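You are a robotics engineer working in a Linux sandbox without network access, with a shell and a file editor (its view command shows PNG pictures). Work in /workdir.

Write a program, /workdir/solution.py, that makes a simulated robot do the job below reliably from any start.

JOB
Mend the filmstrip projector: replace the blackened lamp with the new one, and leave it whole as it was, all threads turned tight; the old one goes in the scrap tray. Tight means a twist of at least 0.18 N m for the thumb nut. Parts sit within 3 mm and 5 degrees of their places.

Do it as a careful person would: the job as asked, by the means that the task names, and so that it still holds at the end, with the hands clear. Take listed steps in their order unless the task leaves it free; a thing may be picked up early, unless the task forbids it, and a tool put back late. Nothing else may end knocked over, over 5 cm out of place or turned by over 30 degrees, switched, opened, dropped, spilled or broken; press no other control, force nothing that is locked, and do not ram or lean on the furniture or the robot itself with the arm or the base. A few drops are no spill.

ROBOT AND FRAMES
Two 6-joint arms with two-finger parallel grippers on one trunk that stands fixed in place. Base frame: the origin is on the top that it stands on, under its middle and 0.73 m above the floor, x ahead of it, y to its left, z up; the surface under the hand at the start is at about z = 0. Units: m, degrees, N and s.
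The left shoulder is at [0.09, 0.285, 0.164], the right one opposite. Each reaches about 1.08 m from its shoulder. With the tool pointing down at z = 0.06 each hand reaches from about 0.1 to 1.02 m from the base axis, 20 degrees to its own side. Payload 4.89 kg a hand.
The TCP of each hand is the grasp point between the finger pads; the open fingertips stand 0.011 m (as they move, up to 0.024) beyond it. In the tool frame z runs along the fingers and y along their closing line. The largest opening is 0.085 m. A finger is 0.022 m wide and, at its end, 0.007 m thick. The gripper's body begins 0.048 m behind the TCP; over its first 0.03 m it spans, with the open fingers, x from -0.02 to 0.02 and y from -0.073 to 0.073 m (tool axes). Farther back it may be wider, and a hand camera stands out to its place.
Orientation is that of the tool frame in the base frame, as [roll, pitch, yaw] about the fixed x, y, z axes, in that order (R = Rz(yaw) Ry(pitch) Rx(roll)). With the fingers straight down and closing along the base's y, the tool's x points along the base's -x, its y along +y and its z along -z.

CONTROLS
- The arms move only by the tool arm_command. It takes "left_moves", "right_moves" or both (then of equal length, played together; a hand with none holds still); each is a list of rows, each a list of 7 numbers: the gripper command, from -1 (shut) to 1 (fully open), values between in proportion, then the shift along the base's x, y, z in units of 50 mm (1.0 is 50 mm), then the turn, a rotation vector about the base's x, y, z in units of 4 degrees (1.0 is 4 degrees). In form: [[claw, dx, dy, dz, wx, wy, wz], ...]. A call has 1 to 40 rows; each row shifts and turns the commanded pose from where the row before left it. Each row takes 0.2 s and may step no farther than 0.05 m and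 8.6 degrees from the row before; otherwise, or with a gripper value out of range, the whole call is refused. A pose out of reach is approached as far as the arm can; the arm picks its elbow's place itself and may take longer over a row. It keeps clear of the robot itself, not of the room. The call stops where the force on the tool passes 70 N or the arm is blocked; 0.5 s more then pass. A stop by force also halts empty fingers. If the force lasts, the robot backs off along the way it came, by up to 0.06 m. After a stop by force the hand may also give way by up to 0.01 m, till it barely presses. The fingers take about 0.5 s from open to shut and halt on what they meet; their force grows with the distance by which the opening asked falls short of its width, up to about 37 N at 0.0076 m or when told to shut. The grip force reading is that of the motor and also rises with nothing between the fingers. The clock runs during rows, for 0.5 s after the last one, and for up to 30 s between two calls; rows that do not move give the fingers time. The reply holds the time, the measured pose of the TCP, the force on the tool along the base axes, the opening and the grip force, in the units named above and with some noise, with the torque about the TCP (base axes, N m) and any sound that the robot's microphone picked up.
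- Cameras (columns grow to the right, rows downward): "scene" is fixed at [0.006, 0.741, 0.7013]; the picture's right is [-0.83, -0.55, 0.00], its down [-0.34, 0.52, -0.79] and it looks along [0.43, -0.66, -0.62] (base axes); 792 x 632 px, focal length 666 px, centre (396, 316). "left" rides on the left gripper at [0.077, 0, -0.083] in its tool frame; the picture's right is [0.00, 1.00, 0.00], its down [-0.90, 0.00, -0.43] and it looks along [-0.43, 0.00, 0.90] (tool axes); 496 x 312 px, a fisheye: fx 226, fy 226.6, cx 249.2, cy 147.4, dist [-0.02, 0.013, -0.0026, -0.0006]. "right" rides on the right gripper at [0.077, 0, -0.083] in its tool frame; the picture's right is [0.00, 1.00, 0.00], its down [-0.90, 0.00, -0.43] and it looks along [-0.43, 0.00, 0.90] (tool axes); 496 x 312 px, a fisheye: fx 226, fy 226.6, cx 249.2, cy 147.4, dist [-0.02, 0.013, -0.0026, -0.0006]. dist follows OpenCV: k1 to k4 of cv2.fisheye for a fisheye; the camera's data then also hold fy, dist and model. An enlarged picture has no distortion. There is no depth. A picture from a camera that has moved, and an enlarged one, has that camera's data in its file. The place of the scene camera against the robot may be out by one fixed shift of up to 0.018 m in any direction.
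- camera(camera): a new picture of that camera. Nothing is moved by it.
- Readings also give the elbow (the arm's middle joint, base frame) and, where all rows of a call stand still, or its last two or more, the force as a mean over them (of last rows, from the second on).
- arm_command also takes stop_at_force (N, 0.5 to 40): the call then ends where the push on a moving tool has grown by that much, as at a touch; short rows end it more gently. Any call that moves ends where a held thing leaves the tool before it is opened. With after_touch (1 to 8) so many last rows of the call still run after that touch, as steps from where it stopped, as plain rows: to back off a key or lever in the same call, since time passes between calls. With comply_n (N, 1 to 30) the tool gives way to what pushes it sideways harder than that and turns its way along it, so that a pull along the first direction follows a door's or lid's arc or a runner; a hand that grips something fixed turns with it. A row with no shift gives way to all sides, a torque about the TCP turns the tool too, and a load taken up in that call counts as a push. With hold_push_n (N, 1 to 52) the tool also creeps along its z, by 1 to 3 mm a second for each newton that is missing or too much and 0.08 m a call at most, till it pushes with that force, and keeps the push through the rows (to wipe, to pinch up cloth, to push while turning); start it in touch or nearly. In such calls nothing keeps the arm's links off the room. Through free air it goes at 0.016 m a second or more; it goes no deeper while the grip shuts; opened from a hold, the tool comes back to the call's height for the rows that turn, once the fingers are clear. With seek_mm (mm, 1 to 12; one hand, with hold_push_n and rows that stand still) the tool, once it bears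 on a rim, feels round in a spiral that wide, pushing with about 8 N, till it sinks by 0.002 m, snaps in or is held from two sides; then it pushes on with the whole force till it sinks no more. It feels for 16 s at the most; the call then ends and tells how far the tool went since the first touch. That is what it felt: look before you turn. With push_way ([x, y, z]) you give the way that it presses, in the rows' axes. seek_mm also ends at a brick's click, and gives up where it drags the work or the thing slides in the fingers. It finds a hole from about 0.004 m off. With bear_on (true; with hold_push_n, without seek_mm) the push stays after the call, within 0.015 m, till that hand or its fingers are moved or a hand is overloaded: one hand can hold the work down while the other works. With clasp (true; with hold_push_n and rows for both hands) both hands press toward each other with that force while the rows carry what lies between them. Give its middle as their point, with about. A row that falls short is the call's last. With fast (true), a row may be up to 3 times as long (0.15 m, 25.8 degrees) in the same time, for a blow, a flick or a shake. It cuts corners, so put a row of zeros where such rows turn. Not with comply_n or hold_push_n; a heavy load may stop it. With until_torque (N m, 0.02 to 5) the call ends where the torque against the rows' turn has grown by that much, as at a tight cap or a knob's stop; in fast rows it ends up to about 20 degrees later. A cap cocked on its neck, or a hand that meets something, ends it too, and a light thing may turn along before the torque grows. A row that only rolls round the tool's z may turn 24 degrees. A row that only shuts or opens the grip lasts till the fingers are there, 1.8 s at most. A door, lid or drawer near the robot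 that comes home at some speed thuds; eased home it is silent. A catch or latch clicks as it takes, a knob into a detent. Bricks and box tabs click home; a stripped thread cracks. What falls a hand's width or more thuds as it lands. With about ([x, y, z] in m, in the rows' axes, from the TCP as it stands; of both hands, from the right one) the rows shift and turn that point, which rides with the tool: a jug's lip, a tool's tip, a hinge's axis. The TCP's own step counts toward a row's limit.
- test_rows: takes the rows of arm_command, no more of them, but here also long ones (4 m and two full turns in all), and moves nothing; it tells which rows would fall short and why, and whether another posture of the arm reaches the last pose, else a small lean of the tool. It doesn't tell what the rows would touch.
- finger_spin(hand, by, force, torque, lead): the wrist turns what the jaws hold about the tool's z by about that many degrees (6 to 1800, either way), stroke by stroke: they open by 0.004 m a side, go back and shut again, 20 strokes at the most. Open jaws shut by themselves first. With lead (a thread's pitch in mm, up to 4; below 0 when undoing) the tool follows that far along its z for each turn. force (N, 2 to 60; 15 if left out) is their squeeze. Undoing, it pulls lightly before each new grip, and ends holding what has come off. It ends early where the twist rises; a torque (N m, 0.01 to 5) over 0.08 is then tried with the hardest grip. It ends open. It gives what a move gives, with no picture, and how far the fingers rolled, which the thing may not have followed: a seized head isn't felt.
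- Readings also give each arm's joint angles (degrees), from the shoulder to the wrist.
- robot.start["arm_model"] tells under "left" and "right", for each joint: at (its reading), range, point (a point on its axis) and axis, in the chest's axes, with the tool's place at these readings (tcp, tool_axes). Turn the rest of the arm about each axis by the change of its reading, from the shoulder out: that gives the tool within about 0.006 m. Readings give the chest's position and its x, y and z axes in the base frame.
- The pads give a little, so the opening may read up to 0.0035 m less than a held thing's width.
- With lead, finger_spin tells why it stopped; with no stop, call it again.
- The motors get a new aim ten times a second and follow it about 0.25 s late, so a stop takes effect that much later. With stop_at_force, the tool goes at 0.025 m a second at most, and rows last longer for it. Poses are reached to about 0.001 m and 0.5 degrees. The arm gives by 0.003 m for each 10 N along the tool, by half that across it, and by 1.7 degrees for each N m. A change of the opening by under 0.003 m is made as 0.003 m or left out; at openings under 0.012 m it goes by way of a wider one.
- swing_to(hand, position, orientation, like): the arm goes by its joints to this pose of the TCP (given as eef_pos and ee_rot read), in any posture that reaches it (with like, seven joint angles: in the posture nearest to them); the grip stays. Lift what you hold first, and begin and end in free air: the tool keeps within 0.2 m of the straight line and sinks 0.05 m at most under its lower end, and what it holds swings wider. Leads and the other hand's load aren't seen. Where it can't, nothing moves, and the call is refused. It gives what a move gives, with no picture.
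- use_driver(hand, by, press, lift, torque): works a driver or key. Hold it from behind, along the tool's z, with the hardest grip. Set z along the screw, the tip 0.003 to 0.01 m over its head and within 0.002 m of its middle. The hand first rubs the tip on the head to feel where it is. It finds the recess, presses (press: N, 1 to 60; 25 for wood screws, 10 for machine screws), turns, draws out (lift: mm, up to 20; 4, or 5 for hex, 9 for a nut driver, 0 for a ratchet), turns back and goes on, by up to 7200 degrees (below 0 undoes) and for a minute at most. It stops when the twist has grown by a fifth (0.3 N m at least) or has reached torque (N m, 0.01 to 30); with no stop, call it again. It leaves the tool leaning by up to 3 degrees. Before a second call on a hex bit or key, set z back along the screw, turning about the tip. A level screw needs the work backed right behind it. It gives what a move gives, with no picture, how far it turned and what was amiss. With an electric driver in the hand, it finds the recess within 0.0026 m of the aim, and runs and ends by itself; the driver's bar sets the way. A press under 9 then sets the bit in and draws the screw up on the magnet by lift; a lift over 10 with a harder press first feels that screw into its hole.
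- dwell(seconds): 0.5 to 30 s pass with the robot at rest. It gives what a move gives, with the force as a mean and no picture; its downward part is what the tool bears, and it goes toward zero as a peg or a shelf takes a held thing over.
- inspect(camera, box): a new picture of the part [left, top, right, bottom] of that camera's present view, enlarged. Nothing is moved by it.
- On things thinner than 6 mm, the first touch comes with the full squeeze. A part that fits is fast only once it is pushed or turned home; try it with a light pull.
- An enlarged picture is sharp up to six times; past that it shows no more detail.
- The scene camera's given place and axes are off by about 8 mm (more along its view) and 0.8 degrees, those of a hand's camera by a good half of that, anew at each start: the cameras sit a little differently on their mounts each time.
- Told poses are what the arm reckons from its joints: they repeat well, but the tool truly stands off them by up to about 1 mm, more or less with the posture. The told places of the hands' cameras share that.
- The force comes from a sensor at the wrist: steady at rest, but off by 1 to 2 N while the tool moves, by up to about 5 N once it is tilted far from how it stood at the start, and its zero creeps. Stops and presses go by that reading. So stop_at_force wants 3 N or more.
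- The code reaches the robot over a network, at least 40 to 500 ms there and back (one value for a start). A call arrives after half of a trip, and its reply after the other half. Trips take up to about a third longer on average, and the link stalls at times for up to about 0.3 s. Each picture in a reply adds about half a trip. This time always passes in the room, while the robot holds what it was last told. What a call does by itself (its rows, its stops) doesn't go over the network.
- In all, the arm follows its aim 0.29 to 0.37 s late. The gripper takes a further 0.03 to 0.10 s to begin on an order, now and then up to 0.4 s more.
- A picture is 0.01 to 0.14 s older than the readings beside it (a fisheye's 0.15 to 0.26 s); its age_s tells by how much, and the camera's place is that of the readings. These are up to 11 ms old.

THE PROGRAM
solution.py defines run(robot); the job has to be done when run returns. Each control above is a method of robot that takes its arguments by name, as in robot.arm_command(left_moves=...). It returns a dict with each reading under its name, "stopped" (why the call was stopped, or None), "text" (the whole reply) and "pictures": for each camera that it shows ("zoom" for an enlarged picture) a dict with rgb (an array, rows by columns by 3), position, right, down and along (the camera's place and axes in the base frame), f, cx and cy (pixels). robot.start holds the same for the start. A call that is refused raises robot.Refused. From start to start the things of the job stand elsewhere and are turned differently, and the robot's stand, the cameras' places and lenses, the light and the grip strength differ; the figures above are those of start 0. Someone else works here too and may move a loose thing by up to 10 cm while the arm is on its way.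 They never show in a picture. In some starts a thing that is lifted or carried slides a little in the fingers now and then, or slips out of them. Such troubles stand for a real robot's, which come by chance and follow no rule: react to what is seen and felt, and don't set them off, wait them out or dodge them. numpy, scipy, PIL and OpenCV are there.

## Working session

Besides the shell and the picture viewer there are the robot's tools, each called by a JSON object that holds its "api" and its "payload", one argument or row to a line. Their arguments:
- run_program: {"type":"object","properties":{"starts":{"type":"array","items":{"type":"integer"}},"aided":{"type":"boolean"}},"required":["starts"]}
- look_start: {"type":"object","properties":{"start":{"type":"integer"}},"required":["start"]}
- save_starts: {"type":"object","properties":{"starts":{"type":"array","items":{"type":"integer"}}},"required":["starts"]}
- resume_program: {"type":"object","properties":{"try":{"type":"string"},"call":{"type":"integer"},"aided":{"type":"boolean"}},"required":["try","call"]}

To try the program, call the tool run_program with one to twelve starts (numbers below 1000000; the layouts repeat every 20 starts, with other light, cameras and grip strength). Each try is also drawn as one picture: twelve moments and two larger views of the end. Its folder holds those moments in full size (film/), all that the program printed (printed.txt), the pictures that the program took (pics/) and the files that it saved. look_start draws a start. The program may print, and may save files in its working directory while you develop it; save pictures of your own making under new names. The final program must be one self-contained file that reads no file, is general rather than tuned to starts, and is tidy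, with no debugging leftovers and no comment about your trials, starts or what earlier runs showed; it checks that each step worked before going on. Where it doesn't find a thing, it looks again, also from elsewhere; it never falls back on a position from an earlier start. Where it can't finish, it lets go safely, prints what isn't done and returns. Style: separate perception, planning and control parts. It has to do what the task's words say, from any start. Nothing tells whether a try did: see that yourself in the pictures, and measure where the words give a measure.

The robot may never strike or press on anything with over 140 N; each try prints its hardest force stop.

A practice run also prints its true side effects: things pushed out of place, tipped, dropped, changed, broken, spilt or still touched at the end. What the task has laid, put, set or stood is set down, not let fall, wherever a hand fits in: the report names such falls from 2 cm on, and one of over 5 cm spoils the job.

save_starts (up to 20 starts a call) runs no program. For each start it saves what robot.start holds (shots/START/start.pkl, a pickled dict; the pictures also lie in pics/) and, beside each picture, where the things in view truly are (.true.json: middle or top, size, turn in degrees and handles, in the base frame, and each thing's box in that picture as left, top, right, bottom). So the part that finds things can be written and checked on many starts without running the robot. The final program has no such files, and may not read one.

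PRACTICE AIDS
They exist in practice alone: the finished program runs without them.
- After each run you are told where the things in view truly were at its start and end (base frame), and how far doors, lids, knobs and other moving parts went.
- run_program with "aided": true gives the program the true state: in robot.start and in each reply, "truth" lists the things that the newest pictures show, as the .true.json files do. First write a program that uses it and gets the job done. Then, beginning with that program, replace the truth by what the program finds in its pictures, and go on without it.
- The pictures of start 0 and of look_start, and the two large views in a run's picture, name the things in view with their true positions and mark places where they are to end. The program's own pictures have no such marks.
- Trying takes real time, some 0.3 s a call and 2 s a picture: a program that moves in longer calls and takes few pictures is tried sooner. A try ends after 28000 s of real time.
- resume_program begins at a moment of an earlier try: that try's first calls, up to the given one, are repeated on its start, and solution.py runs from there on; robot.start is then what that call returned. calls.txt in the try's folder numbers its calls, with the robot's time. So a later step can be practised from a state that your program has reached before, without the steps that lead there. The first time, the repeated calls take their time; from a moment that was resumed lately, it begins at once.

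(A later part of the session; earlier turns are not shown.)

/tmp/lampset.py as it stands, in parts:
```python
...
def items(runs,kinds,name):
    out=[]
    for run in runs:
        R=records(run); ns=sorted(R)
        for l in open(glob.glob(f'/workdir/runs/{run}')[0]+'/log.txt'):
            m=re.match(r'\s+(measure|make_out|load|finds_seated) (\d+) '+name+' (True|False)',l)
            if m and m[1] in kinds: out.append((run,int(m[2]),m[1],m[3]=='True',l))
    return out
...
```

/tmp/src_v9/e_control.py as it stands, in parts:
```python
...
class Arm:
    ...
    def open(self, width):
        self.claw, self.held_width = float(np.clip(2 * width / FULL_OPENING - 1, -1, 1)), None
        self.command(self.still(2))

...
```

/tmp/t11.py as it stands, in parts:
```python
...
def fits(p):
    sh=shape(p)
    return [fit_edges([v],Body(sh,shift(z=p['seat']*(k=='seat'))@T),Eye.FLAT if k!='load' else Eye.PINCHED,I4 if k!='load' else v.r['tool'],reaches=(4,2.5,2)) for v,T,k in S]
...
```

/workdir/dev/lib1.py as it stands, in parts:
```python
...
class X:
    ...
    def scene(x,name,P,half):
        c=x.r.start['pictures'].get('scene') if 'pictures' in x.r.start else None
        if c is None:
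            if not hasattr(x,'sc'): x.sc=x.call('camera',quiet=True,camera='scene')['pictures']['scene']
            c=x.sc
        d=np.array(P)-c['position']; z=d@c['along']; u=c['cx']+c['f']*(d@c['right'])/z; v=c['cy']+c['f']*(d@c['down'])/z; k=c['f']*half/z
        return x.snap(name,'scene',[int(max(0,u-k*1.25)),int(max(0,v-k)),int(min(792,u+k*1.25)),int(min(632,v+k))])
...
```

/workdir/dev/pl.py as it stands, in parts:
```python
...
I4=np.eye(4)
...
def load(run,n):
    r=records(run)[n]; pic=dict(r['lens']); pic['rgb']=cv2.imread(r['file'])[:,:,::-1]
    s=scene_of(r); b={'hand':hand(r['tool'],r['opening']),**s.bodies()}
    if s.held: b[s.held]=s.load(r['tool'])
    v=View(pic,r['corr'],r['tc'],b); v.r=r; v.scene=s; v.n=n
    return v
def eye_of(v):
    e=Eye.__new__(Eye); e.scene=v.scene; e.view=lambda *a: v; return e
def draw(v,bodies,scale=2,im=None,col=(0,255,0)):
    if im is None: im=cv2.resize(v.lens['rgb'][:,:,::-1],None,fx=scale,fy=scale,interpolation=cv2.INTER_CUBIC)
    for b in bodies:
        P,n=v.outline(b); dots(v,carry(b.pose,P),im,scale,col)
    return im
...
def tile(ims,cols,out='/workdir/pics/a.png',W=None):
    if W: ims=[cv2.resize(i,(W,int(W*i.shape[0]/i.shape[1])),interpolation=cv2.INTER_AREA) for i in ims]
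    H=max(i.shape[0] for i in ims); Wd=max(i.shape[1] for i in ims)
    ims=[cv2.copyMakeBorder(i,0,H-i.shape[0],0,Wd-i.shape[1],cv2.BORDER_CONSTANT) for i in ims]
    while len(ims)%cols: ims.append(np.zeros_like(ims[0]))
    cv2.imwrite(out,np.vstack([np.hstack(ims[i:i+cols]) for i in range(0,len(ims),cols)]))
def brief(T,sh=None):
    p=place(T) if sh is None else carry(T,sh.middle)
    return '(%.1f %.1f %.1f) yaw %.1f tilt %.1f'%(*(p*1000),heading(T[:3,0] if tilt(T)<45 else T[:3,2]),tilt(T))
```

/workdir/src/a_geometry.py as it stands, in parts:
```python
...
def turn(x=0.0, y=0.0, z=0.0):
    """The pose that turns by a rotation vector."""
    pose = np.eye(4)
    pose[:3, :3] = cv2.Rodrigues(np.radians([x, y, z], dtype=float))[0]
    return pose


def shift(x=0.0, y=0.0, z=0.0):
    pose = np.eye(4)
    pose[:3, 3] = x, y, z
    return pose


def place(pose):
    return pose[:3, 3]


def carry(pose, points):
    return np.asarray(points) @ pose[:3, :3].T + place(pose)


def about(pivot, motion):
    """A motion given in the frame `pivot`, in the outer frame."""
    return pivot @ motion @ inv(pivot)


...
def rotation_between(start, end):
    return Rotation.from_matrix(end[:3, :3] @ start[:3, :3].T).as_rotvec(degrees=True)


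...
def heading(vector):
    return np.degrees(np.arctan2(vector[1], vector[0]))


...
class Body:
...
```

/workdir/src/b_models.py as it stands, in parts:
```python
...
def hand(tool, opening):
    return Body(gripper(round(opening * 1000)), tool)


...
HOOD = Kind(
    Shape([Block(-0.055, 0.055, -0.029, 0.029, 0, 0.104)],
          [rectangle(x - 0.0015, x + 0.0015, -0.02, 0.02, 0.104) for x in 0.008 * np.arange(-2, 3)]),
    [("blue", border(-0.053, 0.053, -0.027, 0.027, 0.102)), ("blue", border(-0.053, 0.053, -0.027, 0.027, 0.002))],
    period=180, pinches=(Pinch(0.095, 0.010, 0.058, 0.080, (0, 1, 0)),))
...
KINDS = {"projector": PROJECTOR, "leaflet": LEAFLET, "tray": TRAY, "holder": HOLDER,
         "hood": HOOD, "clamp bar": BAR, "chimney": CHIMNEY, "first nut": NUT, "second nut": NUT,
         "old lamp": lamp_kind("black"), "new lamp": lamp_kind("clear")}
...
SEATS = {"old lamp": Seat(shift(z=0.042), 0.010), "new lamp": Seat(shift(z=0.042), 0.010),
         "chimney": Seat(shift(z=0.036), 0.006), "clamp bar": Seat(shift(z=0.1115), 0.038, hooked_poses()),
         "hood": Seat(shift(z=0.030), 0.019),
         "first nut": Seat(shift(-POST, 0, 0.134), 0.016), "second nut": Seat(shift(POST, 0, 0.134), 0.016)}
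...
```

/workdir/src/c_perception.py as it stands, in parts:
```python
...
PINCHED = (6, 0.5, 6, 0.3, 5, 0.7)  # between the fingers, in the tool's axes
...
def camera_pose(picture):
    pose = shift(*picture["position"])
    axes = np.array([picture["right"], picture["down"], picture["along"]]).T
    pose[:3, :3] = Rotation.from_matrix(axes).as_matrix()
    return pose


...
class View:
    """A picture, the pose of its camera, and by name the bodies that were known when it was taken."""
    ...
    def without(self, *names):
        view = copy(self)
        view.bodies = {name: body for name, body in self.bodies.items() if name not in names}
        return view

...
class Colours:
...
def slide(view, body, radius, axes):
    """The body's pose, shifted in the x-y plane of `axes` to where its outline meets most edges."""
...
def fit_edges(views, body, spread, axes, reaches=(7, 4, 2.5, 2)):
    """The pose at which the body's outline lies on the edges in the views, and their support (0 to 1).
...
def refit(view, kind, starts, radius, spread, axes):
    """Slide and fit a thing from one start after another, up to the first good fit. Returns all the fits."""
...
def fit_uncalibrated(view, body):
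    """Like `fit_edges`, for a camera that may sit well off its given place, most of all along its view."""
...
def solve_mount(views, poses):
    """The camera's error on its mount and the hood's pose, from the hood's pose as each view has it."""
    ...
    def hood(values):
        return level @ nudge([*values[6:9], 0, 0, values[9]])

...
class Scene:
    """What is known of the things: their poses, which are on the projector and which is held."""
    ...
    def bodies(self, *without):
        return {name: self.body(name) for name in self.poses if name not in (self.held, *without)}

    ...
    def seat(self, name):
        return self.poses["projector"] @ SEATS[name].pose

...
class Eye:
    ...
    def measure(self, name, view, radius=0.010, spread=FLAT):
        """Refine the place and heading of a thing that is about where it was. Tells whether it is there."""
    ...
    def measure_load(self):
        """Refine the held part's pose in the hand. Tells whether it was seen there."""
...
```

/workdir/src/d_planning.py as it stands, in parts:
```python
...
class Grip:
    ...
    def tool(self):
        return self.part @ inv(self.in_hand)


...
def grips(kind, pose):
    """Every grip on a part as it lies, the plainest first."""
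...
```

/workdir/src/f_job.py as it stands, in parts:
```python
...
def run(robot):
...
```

```bash
cd /workdir; cp -r src /tmp/src_v10; cat > dev/rp.py <<'E'
"""replay of final-build pictures: calibration from the run's own pictures"""
exec(open('/workdir/dev/pl.py').read())
import json
def picture(run,n):
    f=glob.glob(f'/workdir/runs/{run}/pics/{n:03d}_*.png')[0]; pic=json.load(open(f[:-4]+'.json')); pic['rgb']=cv2.imread(f)[:,:,::-1]; return pic
class Replay:
    def __init__(s,run,cal,proj=(0.329,0.1205)):
        s.run=run; st=pickle.load(open('/workdir/shots/%s/start.pkl'%run.split('start')[1],'rb'))
        T=shift(*st['left_eef_pos']); T[:3,:3]=Rotation.from_euler('xyz',st['left_ee_rot'],degrees=True).as_matrix()
        s.mount=inv(T)@camera_pose(st['pictures']['left']); s.corr=np.eye(4); s.scene=Scene()
        s.tc=View(picture(run,8),s.corr,None,{}).table_colour
        s.scene.poses['projector']=shift(*proj); vs=[];ps=[]
        for n in cal:
            v=s.view(n,0.085).without('projector'); p,sup=fit_uncalibrated(v,Body(HOOD.shape,s.scene.seat('hood'))); vs.append(v); ps.append(p); print(n,brief(p),round(sup,2))
        s.corr,hood,miss=solve_mount(vs,ps); s.scene.poses['projector']=hood@inv(SEATS['hood'].pose)
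        print('mount',place(s.corr)*1000,rotation_between(I4,s.corr),brief(hood),miss)
    def view(s,n,opening):
        pic=picture(s.run,n); tool=camera_pose(pic)@inv(s.mount); b={'hand':hand(tool,opening),**s.scene.bodies()}
        if s.scene.held: b[s.scene.held]=s.scene.load(tool)
        v=View(pic,s.corr,s.tc,b); v.scene=s.scene; v.tool=tool; v.n=n; return v
    def eye(s,v):
        e=eye_of(v); e.close_view=lambda *a:v; return e
E
cat > /tmp/t1.py <<'E'
exec(open('/workdir/dev/rp.py').read())
R=Replay('045_start3022',(18,21,25,30)); s=R.scene
v=R.view(430,0.08); 
s.poses['hood']=shift(*(place(v.tool)[:2]))@turn(z=heading(v.tool[:3,1])-90)
print(R.eye(v).measure('hood',v),brief(s.poses['hood']))
g=next(iter(grips(HOOD,s.poses['hood']))); s.held='hood'; s.in_hand=g.in_hand; ih0=g.in_hand
ims=[]
for n in (436,442,446,459,463,477,481,494,498,511,516,529,533,546,550,564,568,581,597,613):
    v=R.view(n,0.058); r=R.eye(v).measure_load()
    _,sup=fit_edges([v.without('hood')],s.load(v.tool),(.01,)*6,I4)
    print(n,r,round(sup,2),np.round((carry(s.in_hand,(0,0,.104))-carry(ih0,(0,0,.104)))*1000,1),np.round(rotation_between(ih0,s.in_hand),1))
    if n in(436,442,446,613): ims.append(draw(v.without('hood'),[s.load(v.tool)],2))
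tile(ims,2,W=900)
E
python /tmp/t1.py
```

```text
18 (326.9 115.1 29.2) yaw -0.0 tilt 0.8 0.89
21 (325.4 115.0 28.8) yaw -0.2 tilt 0.1 0.87
25 (326.2 125.9 28.7) yaw -0.1 tilt 0.2 0.84
30 (336.2 118.1 28.6) yaw -0.2 tilt 0.2 0.84
mount [4.7337 5.4181 0.7757] [ 0.2392  0.1515 -0.0269] (329.8 120.2 29.9) yaw -0.1 tilt 0.0 0.24942580303288073
True (384.0 407.8 0.2) yaw -0.3 tilt 0.0
436 True 0.85 [ 0.2 -0.1  0.6] [-0.1 -0.1  0.2]
442 True 0.58 [ 4.8 -1.9  0.8] [-0.1  3.2 -0.4]
446 True 0.58 [ 4.7 -1.8  1. ] [-0.2  3.  -0.5]
459 True 0.58 [ 5.1 -2.   0.3] [-0.3  4.2 -0.7]
463 True 0.57 [ 5.  -2.   0.4] [-0.4  4.2 -0.7]
477 True 0.58 [ 5.2 -2.   0.2] [-0.5  4.3 -0.7]
481 True 0.58 [ 5.  -1.9  0.5] [-0.5  3.9 -0.6]
494 True 0.57 [ 5.1 -2.   0.3] [-0.6  4.2 -0.7]
498 True 0.59 [ 5.1 -2.   0.2] [-0.6  4.2 -0.6]
511 True 0.56 [ 5.1 -2.   0.2] [-0.6  4.3 -0.6]
516 True 0.55 [ 5.3 -2.1 -0. ] [-0.7  4.7 -0.7]
529 True 0.57 [ 4.9 -1.9  0.4] [-0.7  4.7 -0.6]
533 True 0.55 [ 5.4 -2.1 -0.2] [-0.7  4.8 -0.6]
546 True 0.55 [ 4.2 -1.8  1.1] [-0.8  5.4 -0.6]
550 True 0.54 [ 5.4 -2.1 -0.2] [-0.8  5.1 -0.6]
564 True 0.54 [ 4.4 -1.9  0.8] [-0.8  6.  -0.7]
568 True 0.53 [ 5.6 -2.2 -0.6] [-0.9  5.6 -0.7]
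581 True 0.53 [ 5.7 -2.3 -0.9] [-0.9  5.9 -0.7]
597 True 0.54 [ 5.3 -2.3  1.4] [-1.   6.5 -1. ]
613 True 0.49 [ 6.6 -3.1  1.1] [-1.  10.9 -1.3]
```

View /workdir/pics/a.png

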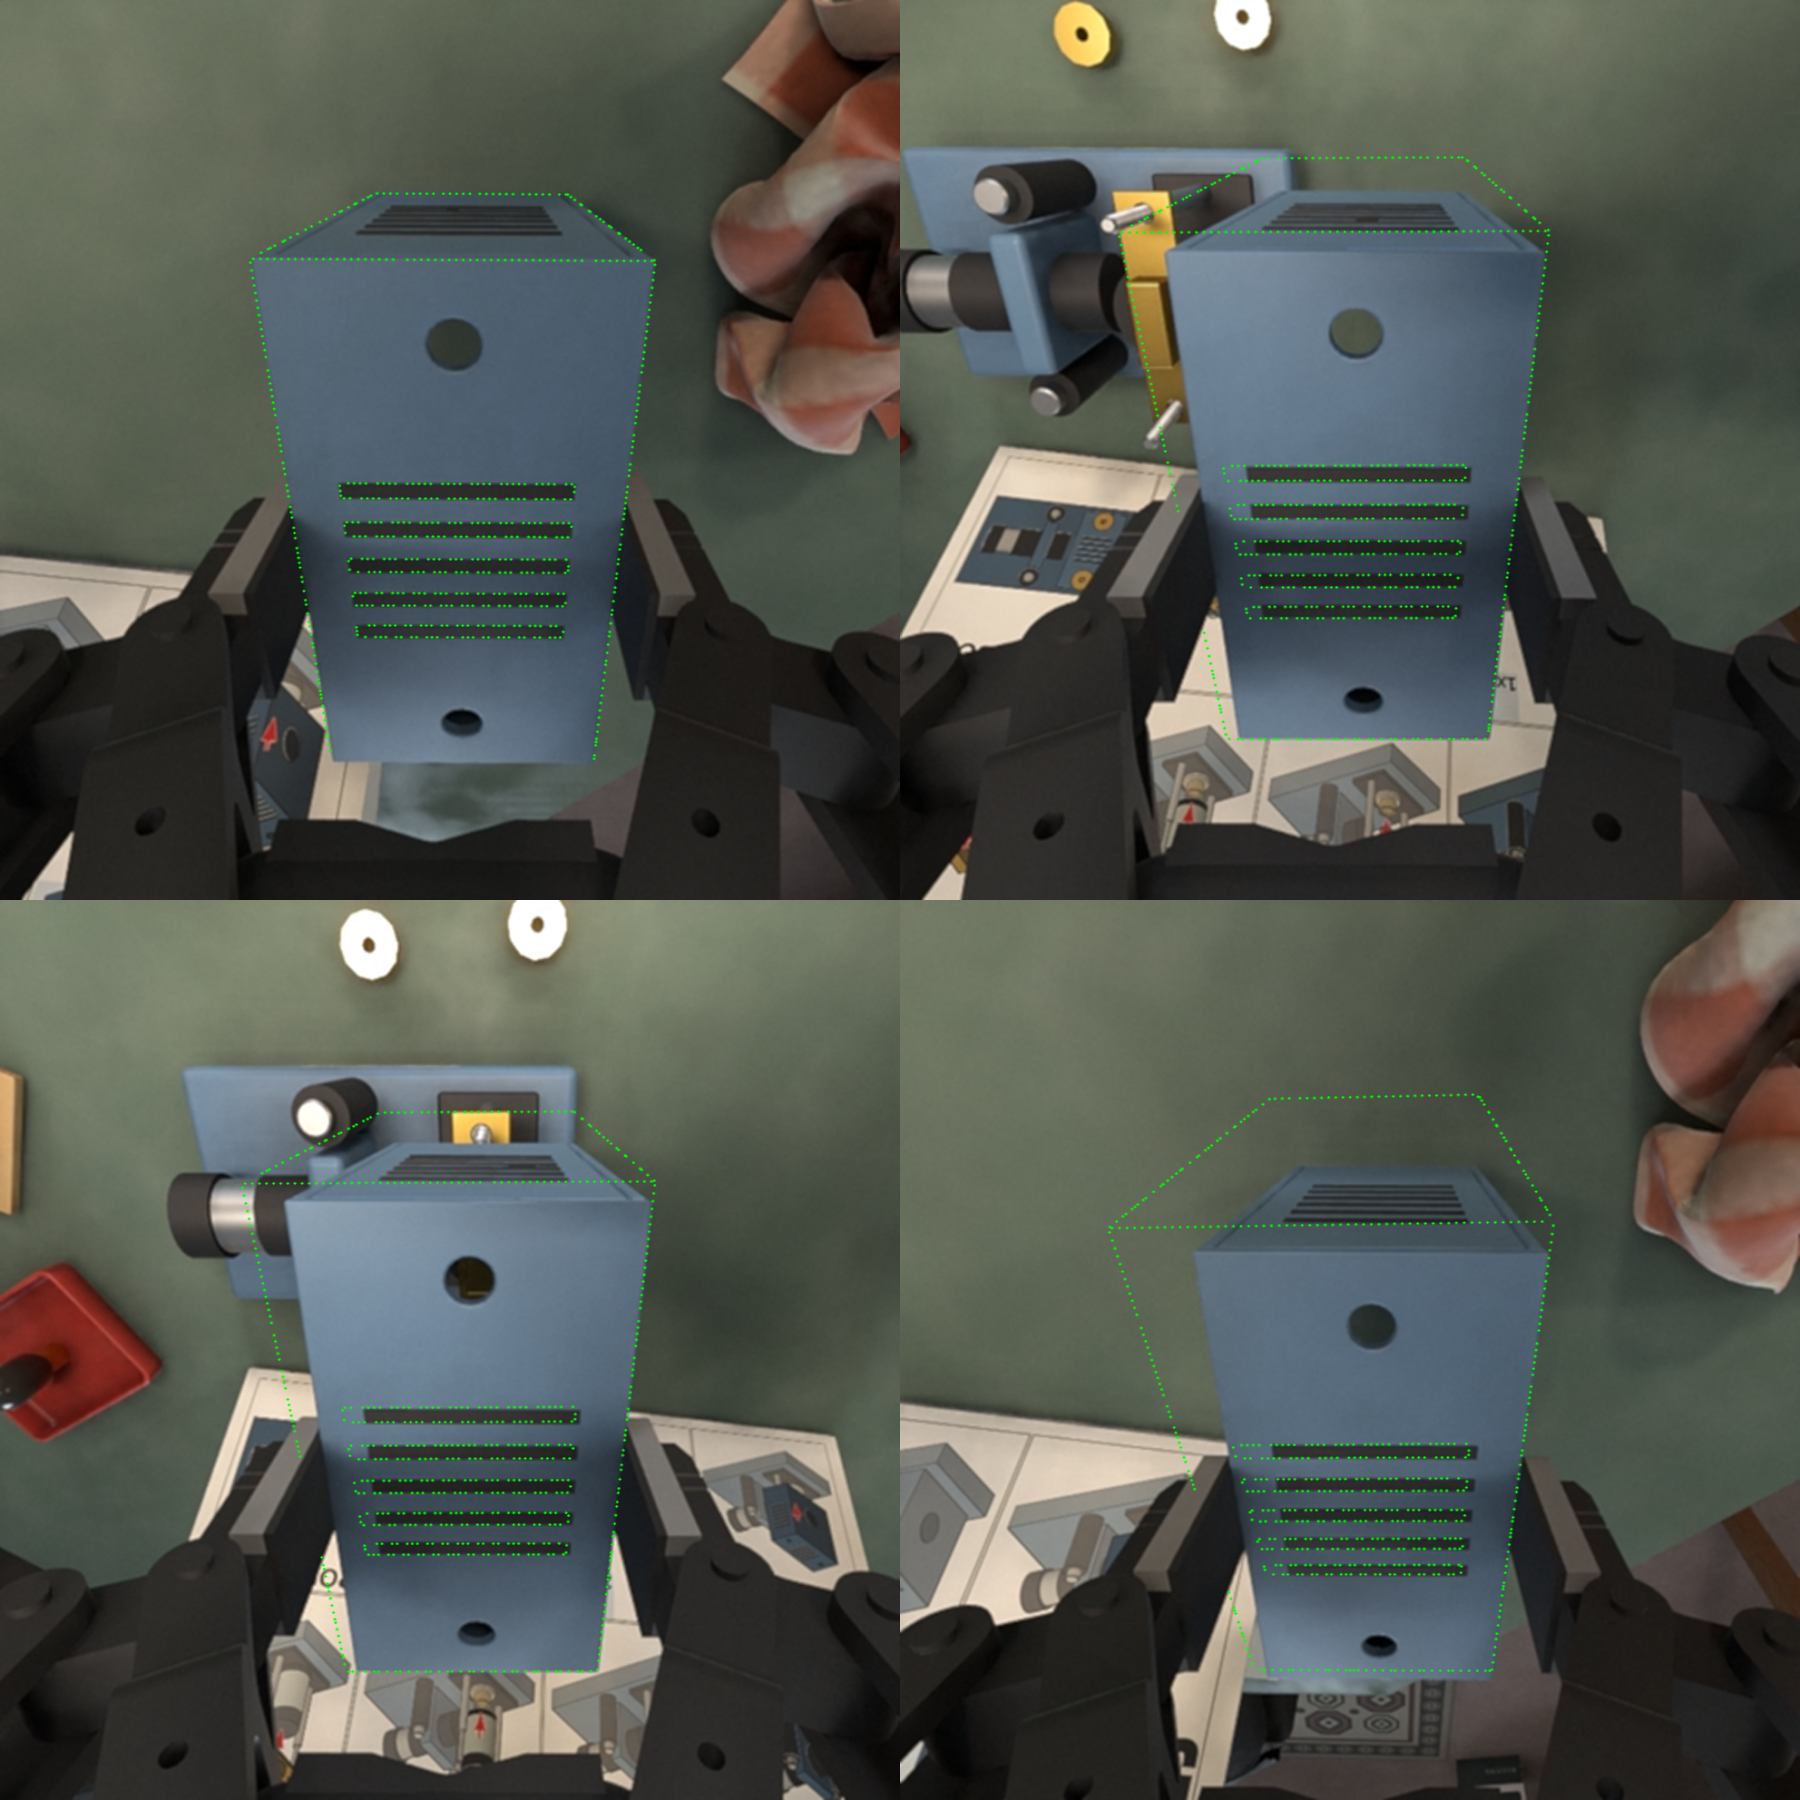

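```bash
cd /workdir; nproc; ls runs/*/views.pkl | wc -l; ls runs/*/views.pkl | cut -d/ -f2 | cut -d_ -f1 | uniq -c | tr '\n' ' '; echo; grep -h "   load" runs/0[234]*/log.txt | wc -l; python - <<'E'
import glob,re,numpy as np,collections
rows=[]
for f in sorted(glob.glob('/workdir/runs/0[1234]*/log.txt')):
    for l in open(f):
        m=re.match(r'   load (\d+) (.*?) (True|False) sup (\S+) moved \[(.*?)\] \[(.*?)\] (ERR \[(.*?)\])?',l)
        if m: rows.append((f.split('/')[3],int(m[1]),m[2],m[3],float(m[4]),np.array(m[5].split(),float),np.array(m[6].split(),float),m[8]))
print(len(rows))
by=collections.defaultdict(list)
for r in rows: by[r[2]].append(r)
for k,v in by.items():
    s=np.array([r[4] for r in v]); print(k,len(v),np.percentile(s,[0,1,5,25,50,75]).round(2), 'with truth',sum(r[7] is not None for r in v))
for r in rows:
    if r[0]>='020' and (np.linalg.norm(r[5])>2.5 or r[3]=='False'): print(r[0],r[1],r[2],r[3],r[4],r[5],r[6],r[7] or '')
E
```

```text
2
122
      1 014       1 015       1 016       1 017       1 018       1 019       4 020      12 021       1 022       1 023       1 024       1 025       1 026       1 027      12 028      12 029      12 030      12 031      12 032       2 035       1 036       1 037      12 038       1 039       1 040       1 041      12 042       3 044 
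3046
3122
new lamp 701 [0.45 0.47 0.52 0.59 0.63 0.68] with truth 537
first nut 414 [0.47 0.53 0.57 0.61 0.63 0.65] with truth 292
second nut 441 [0.4  0.46 0.55 0.6  0.63 0.65] with truth 321
hood 424 [0.58 0.75 0.77 0.8  0.82 0.83] with truth 295
clamp bar 462 [0.12 0.31 0.55 0.64 0.67 0.69] with truth 333
chimney 486 [0.53 0.59 0.62 0.69 0.73 0.78] with truth 348
old lamp 194 [0.38 0.41 0.47 0.53 0.59 0.63] with truth 142
020_start1 57 new lamp True 0.58 [ 2.1 -0.3 -1.7] [-0.   0.2 -0.2] 2.  0.9 1.4
020_start3 92 new lamp True 0.54 [ 1.9  0.1 -2.7] [-0.   1.1 -0.1]  0.6 -2.3  1. 
021_start1 63 new lamp True 0.58 [ 1.5 -0.1 -2.6] [0.  0.4 0.1] 1.8 0.5 1. 
021_start1 177 clamp bar True 0.68 [-1.6 -0.1  2.1] [-0.  -1.2  0.2]  1.1  0.  -2.7
021_start11 106 new lamp True 0.55 [ 1.2 -0.3 -2.3] [ 0.  -0.3  0.3] -1.1  0.4  1.9
021_start13 207 old lamp True 0.58 [ 1.  -0.1 -2.4] [-0.  -1.3 -0. ] -0.4  0.6  1.8
028_start10 183 clamp bar False 0.2 [-9.5 -0.6  0.2] [-0.   7.9  0. ]  9.9 -0.6 -0.4
028_start14 216 clamp bar False 0.2 [ 0.5 -0.1 -0.9] [-0.   0.7 -0.1] -0.5 -0.8  0.2
028_start15 192 hood True 0.85 [ 0.2 -0.3  5.9] [ 0.3 -0.   0.1] -0.9  0.3  0.3
028_start17 242 clamp bar False 0.12 [ 8.9 -2.1 -0.8] [-0.  -7.3 -0.4] -8.9 -2.3  0.6
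028_start2 214 clamp bar False 0.39 [ 0.6  0.1 -0.8] [-0.   0.6  0.1]  0.  -0.5  1. 
028_start3 225 clamp bar False 0.16 [-8.5 -0.7  1.9] [0.  5.5 0. ]  8.5 -0.7 -2.3
028_start6 112 new lamp True 0.53 [-0.1 -0.   2.9] [0.  3.7 0. ] -0.   0.1 -0.2
028_start6 230 clamp bar False 0.15 [-7.   0.6  2.1] [-0.   4.3  0.2]  7.2  0.3 -2.4
029_start17 364 clamp bar True 0.74 [-0.  -0.1  2.8] [-0. -0. -0.]  0.8  0.5 -0.5
029_start19 63 new lamp True 0.66 [-1.7  0.2  1.9] [-0.  -0.5 -0.1]  1.2 -0.5 -0.2
029_start6 197 hood True 0.8 [0.4 0.  3.6] [0.1 0.5 0.2]  0.2 -0.1  0.3
030_start106 116 new lamp True 0.65 [-2.5 -0.4  0.5] [-0.  -3.6  0.1] 
030_start111 204 hood True 0.84 [-0.  -0.   3.1] [ 0.  -0.1  0.1] 
031_start32 342 new lamp True 0.57 [-1.2 -0.1  2.3] [-0.1  0.4 -0. ]  2.1 -0.2 -2.6
031_start32 487 hood True 0.58 [ 4.1 -1.9  3.1] [ 0.3  1.8 -0.1] -3.9 -2.4  3.6
031_start32 491 hood True 0.82 [-4.4  1.5  3.6] [ 0.1 -1.9 -0.1]  0.2 -0.3  0.7
031_start32 552 second nut True 0.41 [-0.6  0.1  3.1] [-0. 10. -0.] -0.2 -1.  -2.1
031_start32 560 second nut False 0.4 [ 0.9 -0.  -1.5] [ -0.  -10.9  -0. ]  0.1 -0.4 -0.2
032_start115 373 clamp bar True 0.64 [ 0.6  0.3 -2.5] [0.  0.9 0.2] 
032_start117 196 hood True 0.85 [0.2 0.4 4.9] [-0.3  0.1 -0.2] 
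032_start120 114 new lamp True 0.65 [-1.7  1.4  1.2] [ 0.  -0.6 -0. ] 
032_start122 394 clamp bar True 0.49 [-3.1  2.5  5. ] [ 0.  -3.5  0.2] 
035_start2004 213 hood True 0.87 [-0.   0.2  6.4] [-0.2 -0.1  0. ]  0.7 -0.1  0.1
035_start2004 302 new lamp True 0.55 [-1.3  0.3  5.1] [0.1 0.3 0. ]  1.6 -0.2 -2.4
035_start2008 430 new lamp True 0.57 [-1.3 -0.1  2.5] [-0.1  0.4 -0. ]  0.9  0.7 -4.1
037_start2004 255 clamp bar True 0.68 [-0.6  0.2  3.1] [ 0.  -0.  -0.1]  0.1  0.  -0.8
038_start42 250 hood True 0.87 [ 0.  -0.2  4.3] [ 0.1 -0.  -0.1] 
038_start43 468 clamp bar True 0.7 [-0.2 -0.1  3. ] [ 0.  -1.  -0.2]  0.9 -0.1 -0. 
038_start43 583 second nut True 0.46 [-1.5  0.3  2.6] [ 0.   2.5 -0. ]  1.3 -1.6 -0.7
038_start50 130 first nut True 0.65 [ 0.  -0.6  4.7] [-0.   0.5  0. ]  0.8 -0.   1.2
042_start52 498 clamp bar False 0.38 [ 2.   0.7 -1.5] [-0.  -7.6  0.2] -1.7  1.8  6.2
042_start52 503 clamp bar True 0.45 [-2.7 -2.4  3.6] [ 0.   1.8 -0.3]  0.4 -0.1 -1.7
042_start52 759 clamp bar True 0.52 [ 7.3 -0.6 -9.3] [-0.   8.3  0.1]  0.4 -1.7  9.6
042_start52 764 clamp bar True 0.53 [-4.1  1.2  4.7] [-0.   6.1  0.2] -2.4 -2.6  2.1
042_start54 379 clamp bar True 0.66 [ 0.1 -0.   3.3] [-0.  -0.1  0.1]  0.  -0.1  0.2
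042_start56 635 clamp bar True 0.64 [-1.2  0.1  2.5] [-0.  -1.4 -0.1] -0.6  0.8 -0.1
042_start59 369 clamp bar True 0.48 [ 8.8 -0.8 -6.4] [-0.1  6.1  0.5] -3.8 -4.8 18.6
042_start59 378 clamp bar True 0.51 [-5.   0.3 -1.2] [-0.  -1.7 -0.5] -3.1 -0.4 17.4
042_start59 676 clamp bar True 0.63 [-3.2 -0.6  3.1] [ 0.1  1.3 -0.6]  0.6  1.  -3.6
042_start59 681 clamp bar True 0.54 [ 2.   0.5 -5.5] [-0.  -7.3  0.1]  0.7 -0.2  1.8
042_start63 345 old lamp True 0.47 [ 1.8  1.1 -3.4] [-0.  -0.1  0. ] -1.3 -0.4  4.2
044_start3000 472 second nut True 0.58 [ 0.3 -0.   2.7] [-0.   0.3  0. ] 0.2 0.  0.7
044_start3004 333 new lamp True 0.6 [-1.3 -0.1  2.3] [-0.1  0.5  0. ]  1.7  0.2 -2.5
```

```bash
cd /workdir; cat > dev/loads.py <<'E'
"""how well measure_load follows a part that has slid by d in the fingers (the prior is set back instead)"""
import os; os.environ['OMP_NUM_THREADS']='1'; os.environ['OPENBLAS_NUM_THREADS']='1'
exec(open('/workdir/dev/pl.py').read())
cv2.setNumThreads(1)
import re,random,collections
rows=[]
for f in sorted(glob.glob('/workdir/runs/03[0-28]*/log.txt')+glob.glob('/workdir/runs/04*/log.txt')):
    for l in open(f):
        m=re.match(r'   load (\d+) (.*?) (True|False) sup (\S+) moved \[(.*?)\]',l)
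        if m and m[3]=='True' and float(m[4])>0.5: rows.append((f.split('/')[3],int(m[1]),m[2]))
random.seed(1); random.shuffle(rows)
def cases(name,k): return [r for r in rows if r[2]==name][:k]
def old(v,name):
    s=v.scene; view=v.without(name); tool=view.bodies['hand'].pose
    starts=[about(tool@shift(z=0.015),turn(y=p))@s.load(tool).pose for p in (0,-8,8,-16,16)]
    return max(refit(view,KINDS[name],starts,0.008,PINCHED,tool),key=lambda f:f[1])
def trial(variants,names,k,ds):
    for name in names:
        E=collections.defaultdict(list)
        for run,n,_ in cases(name,k):
            v=load(run,n); tool=v.r['tool']; ref=inv(tool)@old(v,name)[0]
            for d in ds:
                for tag,f in variants.items():
                    v.scene.in_hand=shift(z=-d/1000)@ref; t=time.process_time(); p,sup=f(v,name); t=time.process_time()-t
                    e=(place(inv(tool)@p)-place(ref))*1000
                    E[tag,d].append((norm(e[:2]),abs(e[2]),sup,t))
        for (tag,d),e in sorted(E.items()):
            e=np.array(e); print('%-10s %-6s d=%2d  xy med %.1f max %.1f  z med %.1f max %.1f  bad %d/%d  sup min %.2f  %.1fs'%(name,tag,d,np.median(e[:,0]),e[:,0].max(),np.median(e[:,1]),e[:,1].max(),(e[:,0]>1.5).sum(),len(e),e[:,2].min(),e[:,3].mean()),flush=True)
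E
cat > /tmp/t2.py <<'E'
exec(open('/workdir/dev/loads.py').read())
def xz(v,name):
    s=v.scene; view=v.without(name); tool=view.bodies['hand'].pose; kind=KINDS[name]
    first=old(v,name)
    start=slide(view,s.load(tool),0.014,tool@turn(x=90))
    second=fit_edges([view],Body(kind.shape,start),PINCHED,tool)
    return second if second[1]>first[1]+0.03 else first
def drops(v,name):
    s=v.scene; view=v.without(name); tool=view.bodies['hand'].pose; kind=KINDS[name]; fits=[]
    for k,drop in enumerate((0,0.005,0.010)):
        starts=[about(tool@shift(z=0.015),turn(y=p))@shift(*tool[:3,2]*drop)@s.load(tool).pose for p in (0,-8,8,-16,16)]
        p,sup=max(refit(view,kind,starts,0.008,PINCHED,tool),key=lambda f:f[1]); fits.append((sup-0.02*k,p,sup))
    return max(fits,key=lambda f:f[0])[1:]
trial(dict(old=old,xz=xz,drops=drops),sys.argv[1:],10,(0,4,7,10))
E
(python /tmp/t2.py hood chimney > /tmp/a.txt 2>&1 &  python /tmp/t2.py "clamp bar" "first nut" "new lamp" > /tmp/b.txt 2>&1; wait); cat /tmp/a.txt /tmp/b.txt
```

```text
Traceback (most recent call last):
  File "/tmp/t2.py", line 14, in <module>
    trial(dict(old=old,xz=xz,drops=drops),sys.argv[1:],10,(0,4,7,10))
    ~~~~~^^^^^^^^^^^^^^^^^^^^^^^^^^^^^^^^^^^^^^^^^^^^^^^^^^^^^^^^^^^^
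  File "<string>", line 21, in trial
  File "<string>", line 20, in load
KeyError: 'file'
Traceback (most recent call last):
  File "/tmp/t2.py", line 14, in <module>
    trial(dict(old=old,xz=xz,drops=drops),sys.argv[1:],10,(0,4,7,10))
    ~~~~~^^^^^^^^^^^^^^^^^^^^^^^^^^^^^^^^^^^^^^^^^^^^^^^^^^^^^^^^^^^^
  File "<string>", line 21, in trial
  File "<string>", line 20, in load
KeyError: 'file'
```

```bash
cd /workdir; df -h . | tail -1; for r in 030 031 032 035 038 040 042 044; do d=$(ls -d runs/${r}_* | head -1); echo $d $(ls $d/pics/*.png 2>/dev/null | wc -l); done
sed -i "s|^def cases(name,k):.*|def cases(name,k): return list(itertools.islice((r for r in rows if r[2]==name and all('file' in x for x in records(r[0]).values())),k))|" dev/loads.py
(python /tmp/t2.py hood chimney > /tmp/a.txt 2>&1 &  python /tmp/t2.py "clamp bar" "first nut" "new lamp" > /tmp/b.txt 2>&1; wait); cat /tmp/a.txt /tmp/b.txt
```

```text
/dev/vda        252G  6.9G   75G   9% /
runs/030_start100 0
runs/031_start20 0
runs/032_start112 0
runs/035_start2004 0
runs/038_start40 0
runs/040_start48 75
runs/042_start52 375
runs/044_start3000 171
hood       drops  d= 0  xy med 0.0 max 0.2  z med 0.0 max 0.0  bad 0/10  sup min 0.76  1.1s
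hood       drops  d= 4  xy med 0.3 max 0.6  z med 0.0 max 0.2  bad 0/10  sup min 0.76  0.6s
hood       drops  d= 7  xy med 0.1 max 0.3  z med 0.0 max 0.1  bad 0/10  sup min 0.76  0.9s
hood       drops  d=10  xy med 0.0 max 0.4  z med 0.0 max 0.0  bad 0/10  sup min 0.76  1.0s
hood       old    d= 0  xy med 0.0 max 0.2  z med 0.0 max 0.0  bad 0/10  sup min 0.76  0.1s
hood       old    d= 4  xy med 0.6 max 4.4  z med 0.1 max 2.5  bad 3/10  sup min 0.53  0.1s
hood       old    d= 7  xy med 10.0 max 35.5  z med 6.1 max 10.3  bad 10/10  sup min 0.37  0.6s
hood       old    d=10  xy med 7.4 max 16.7  z med 9.8 max 11.9  bad 10/10  sup min 0.33  0.7s
hood       xz     d= 0  xy med 0.0 max 0.2  z med 0.0 max 0.0  bad 0/10  sup min 0.76  0.3s
hood       xz     d= 4  xy med 0.4 max 0.7  z med 0.0 max 0.2  bad 0/10  sup min 0.74  0.3s
hood       xz     d= 7  xy med 0.0 max 0.2  z med 0.0 max 0.0  bad 0/10  sup min 0.76  0.8s
hood       xz     d=10  xy med 0.0 max 0.2  z med 0.0 max 0.0  bad 0/10  sup min 0.76  0.9s
chimney    drops  d= 0  xy med 0.0 max 0.1  z med 0.0 max 0.0  bad 0/10  sup min 0.65  0.4s
chimney    drops  d= 4  xy med 0.0 max 0.1  z med 0.0 max 0.0  bad 0/10  sup min 0.65  0.3s
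chimney    drops  d= 7  xy med 0.0 max 0.1  z med 0.0 max 0.0  bad 0/10  sup min 0.65  0.4s
chimney    drops  d=10  xy med 0.0 max 0.1  z med 0.0 max 0.0  bad 0/10  sup min 0.65  0.8s
chimney    old    d= 0  xy med 0.0 max 0.1  z med 0.0 max 0.0  bad 0/10  sup min 0.65  0.1s
chimney    old    d= 4  xy med 0.0 max 0.1  z med 0.0 max 0.0  bad 0/10  sup min 0.65  0.1s
chimney    old    d= 7  xy med 0.1 max 2.4  z med 0.0 max 7.3  bad 4/10  sup min 0.34  0.2s
chimney    old    d=10  xy med 1.6 max 4.1  z med 7.9 max 10.5  bad 5/10  sup min 0.28  0.5s
chimney    xz     d= 0  xy med 0.0 max 0.1  z med 0.0 max 0.0  bad 0/10  sup min 0.65  0.3s
chimney    xz     d= 4  xy med 0.0 max 0.1  z med 0.0 max 0.0  bad 0/10  sup min 0.65  0.3s
chimney    xz     d= 7  xy med 0.0 max 0.1  z med 0.0 max 0.0  bad 0/10  sup min 0.65  0.4s
chimney    xz     d=10  xy med 0.0 max 0.1  z med 0.0 max 0.0  bad 0/10  sup min 0.65  0.7s
clamp bar  drops  d= 0  xy med 0.1 max 0.1  z med 0.0 max 0.1  bad 0/10  sup min 0.61  0.3s
clamp bar  drops  d= 4  xy med 0.1 max 0.2  z med 0.1 max 0.3  bad 0/10  sup min 0.60  0.3s
clamp bar  drops  d= 7  xy med 0.1 max 0.2  z med 0.0 max 0.2  bad 0/10  sup min 0.60  0.3s
clamp bar  drops  d=10  xy med 0.1 max 0.2  z med 0.1 max 0.3  bad 0/10  sup min 0.61  0.4s
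clamp bar  old    d= 0  xy med 0.1 max 0.1  z med 0.0 max 0.1  bad 0/10  sup min 0.61  0.1s
clamp bar  old    d= 4  xy med 0.1 max 0.2  z med 0.1 max 0.3  bad 0/10  sup min 0.60  0.1s
clamp bar  old    d= 7  xy med 0.1 max 0.5  z med 1.2 max 2.3  bad 0/10  sup min 0.52  0.1s
clamp bar  old    d=10  xy med 0.2 max 0.6  z med 2.5 max 6.3  bad 0/10  sup min 0.53  0.1s
clamp bar  xz     d= 0  xy med 0.1 max 0.1  z med 0.0 max 0.1  bad 0/10  sup min 0.61  0.3s
clamp bar  xz     d= 4  xy med 0.1 max 0.2  z med 0.1 max 0.3  bad 0/10  sup min 0.60  0.3s
clamp bar  xz     d= 7  xy med 0.0 max 0.2  z med 0.0 max 0.2  bad 0/10  sup min 0.60  0.3s
clamp bar  xz     d=10  xy med 0.0 max 0.1  z med 0.0 max 0.1  bad 0/10  sup min 0.60  0.3s
first nut  drops  d= 0  xy med 0.0 max 0.0  z med 0.0 max 0.0  bad 0/10  sup min 0.57  0.5s
first nut  drops  d= 4  xy med 0.1 max 0.3  z med 0.1 max 0.3  bad 0/10  sup min 0.57  0.5s
first nut  drops  d= 7  xy med 0.1 max 0.3  z med 0.1 max 0.4  bad 0/10  sup min 0.57  0.6s
first nut  drops  d=10  xy med 0.1 max 0.3  z med 0.1 max 0.3  bad 0/10  sup min 0.57  1.1s
first nut  old    d= 0  xy med 0.0 max 0.0  z med 0.0 max 0.0  bad 0/10  sup min 0.57  0.2s
first nut  old    d= 4  xy med 0.1 max 0.3  z med 0.1 max 0.3  bad 0/10  sup min 0.57  0.2s
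first nut  old    d= 7  xy med 0.2 max 5.5  z med 0.2 max 5.9  bad 1/10  sup min 0.31  0.3s
first nut  old    d=10  xy med 5.3 max 9.4  z med 10.3 max 13.5  bad 8/10  sup min 0.22  0.7s
first nut  xz     d= 0  xy med 0.0 max 0.0  z med 0.0 max 0.0  bad 0/10  sup min 0.57  0.6s
first nut  xz     d= 4  xy med 0.1 max 0.3  z med 0.1 max 0.3  bad 0/10  sup min 0.57  0.6s
first nut  xz     d= 7  xy med 0.1 max 0.3  z med 0.1 max 0.4  bad 0/10  sup min 0.57  0.8s
first nut  xz     d=10  xy med 0.0 max 0.7  z med 0.0 max 0.7  bad 0/10  sup min 0.57  1.3s
new lamp   drops  d= 0  xy med 0.0 max 0.0  z med 0.0 max 0.1  bad 0/10  sup min 0.59  0.4s
new lamp   drops  d= 4  xy med 0.0 max 0.1  z med 0.0 max 0.1  bad 0/10  sup min 0.60  0.3s
new lamp   drops  d= 7  xy med 0.1 max 1.0  z med 0.1 max 0.5  bad 0/10  sup min 0.59  0.4s
new lamp   drops  d=10  xy med 0.1 max 1.0  z med 0.1 max 0.5  bad 0/10  sup min 0.60  0.5s
new lamp   old    d= 0  xy med 0.0 max 0.0  z med 0.0 max 0.1  bad 0/10  sup min 0.59  0.1s
new lamp   old    d= 4  xy med 0.0 max 0.1  z med 0.0 max 0.1  bad 0/10  sup min 0.60  0.1s
new lamp   old    d= 7  xy med 0.1 max 1.0  z med 0.2 max 2.0  bad 0/10  sup min 0.58  0.1s
new lamp   old    d=10  xy med 0.2 max 9.6  z med 0.4 max 7.8  bad 3/10  sup min 0.33  0.3s
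new lamp   xz     d= 0  xy med 0.0 max 0.0  z med 0.0 max 0.1  bad 0/10  sup min 0.59  0.3s
new lamp   xz     d= 4  xy med 0.0 max 0.1  z med 0.0 max 0.1  bad 0/10  sup min 0.60  0.3s
new lamp   xz     d= 7  xy med 0.1 max 1.0  z med 0.1 max 0.5  bad 0/10  sup min 0.59  0.3s
new lamp   xz     d=10  xy med 0.0 max 1.0  z med 0.0 max 0.5  bad 0/10  sup min 0.60  0.5s
```

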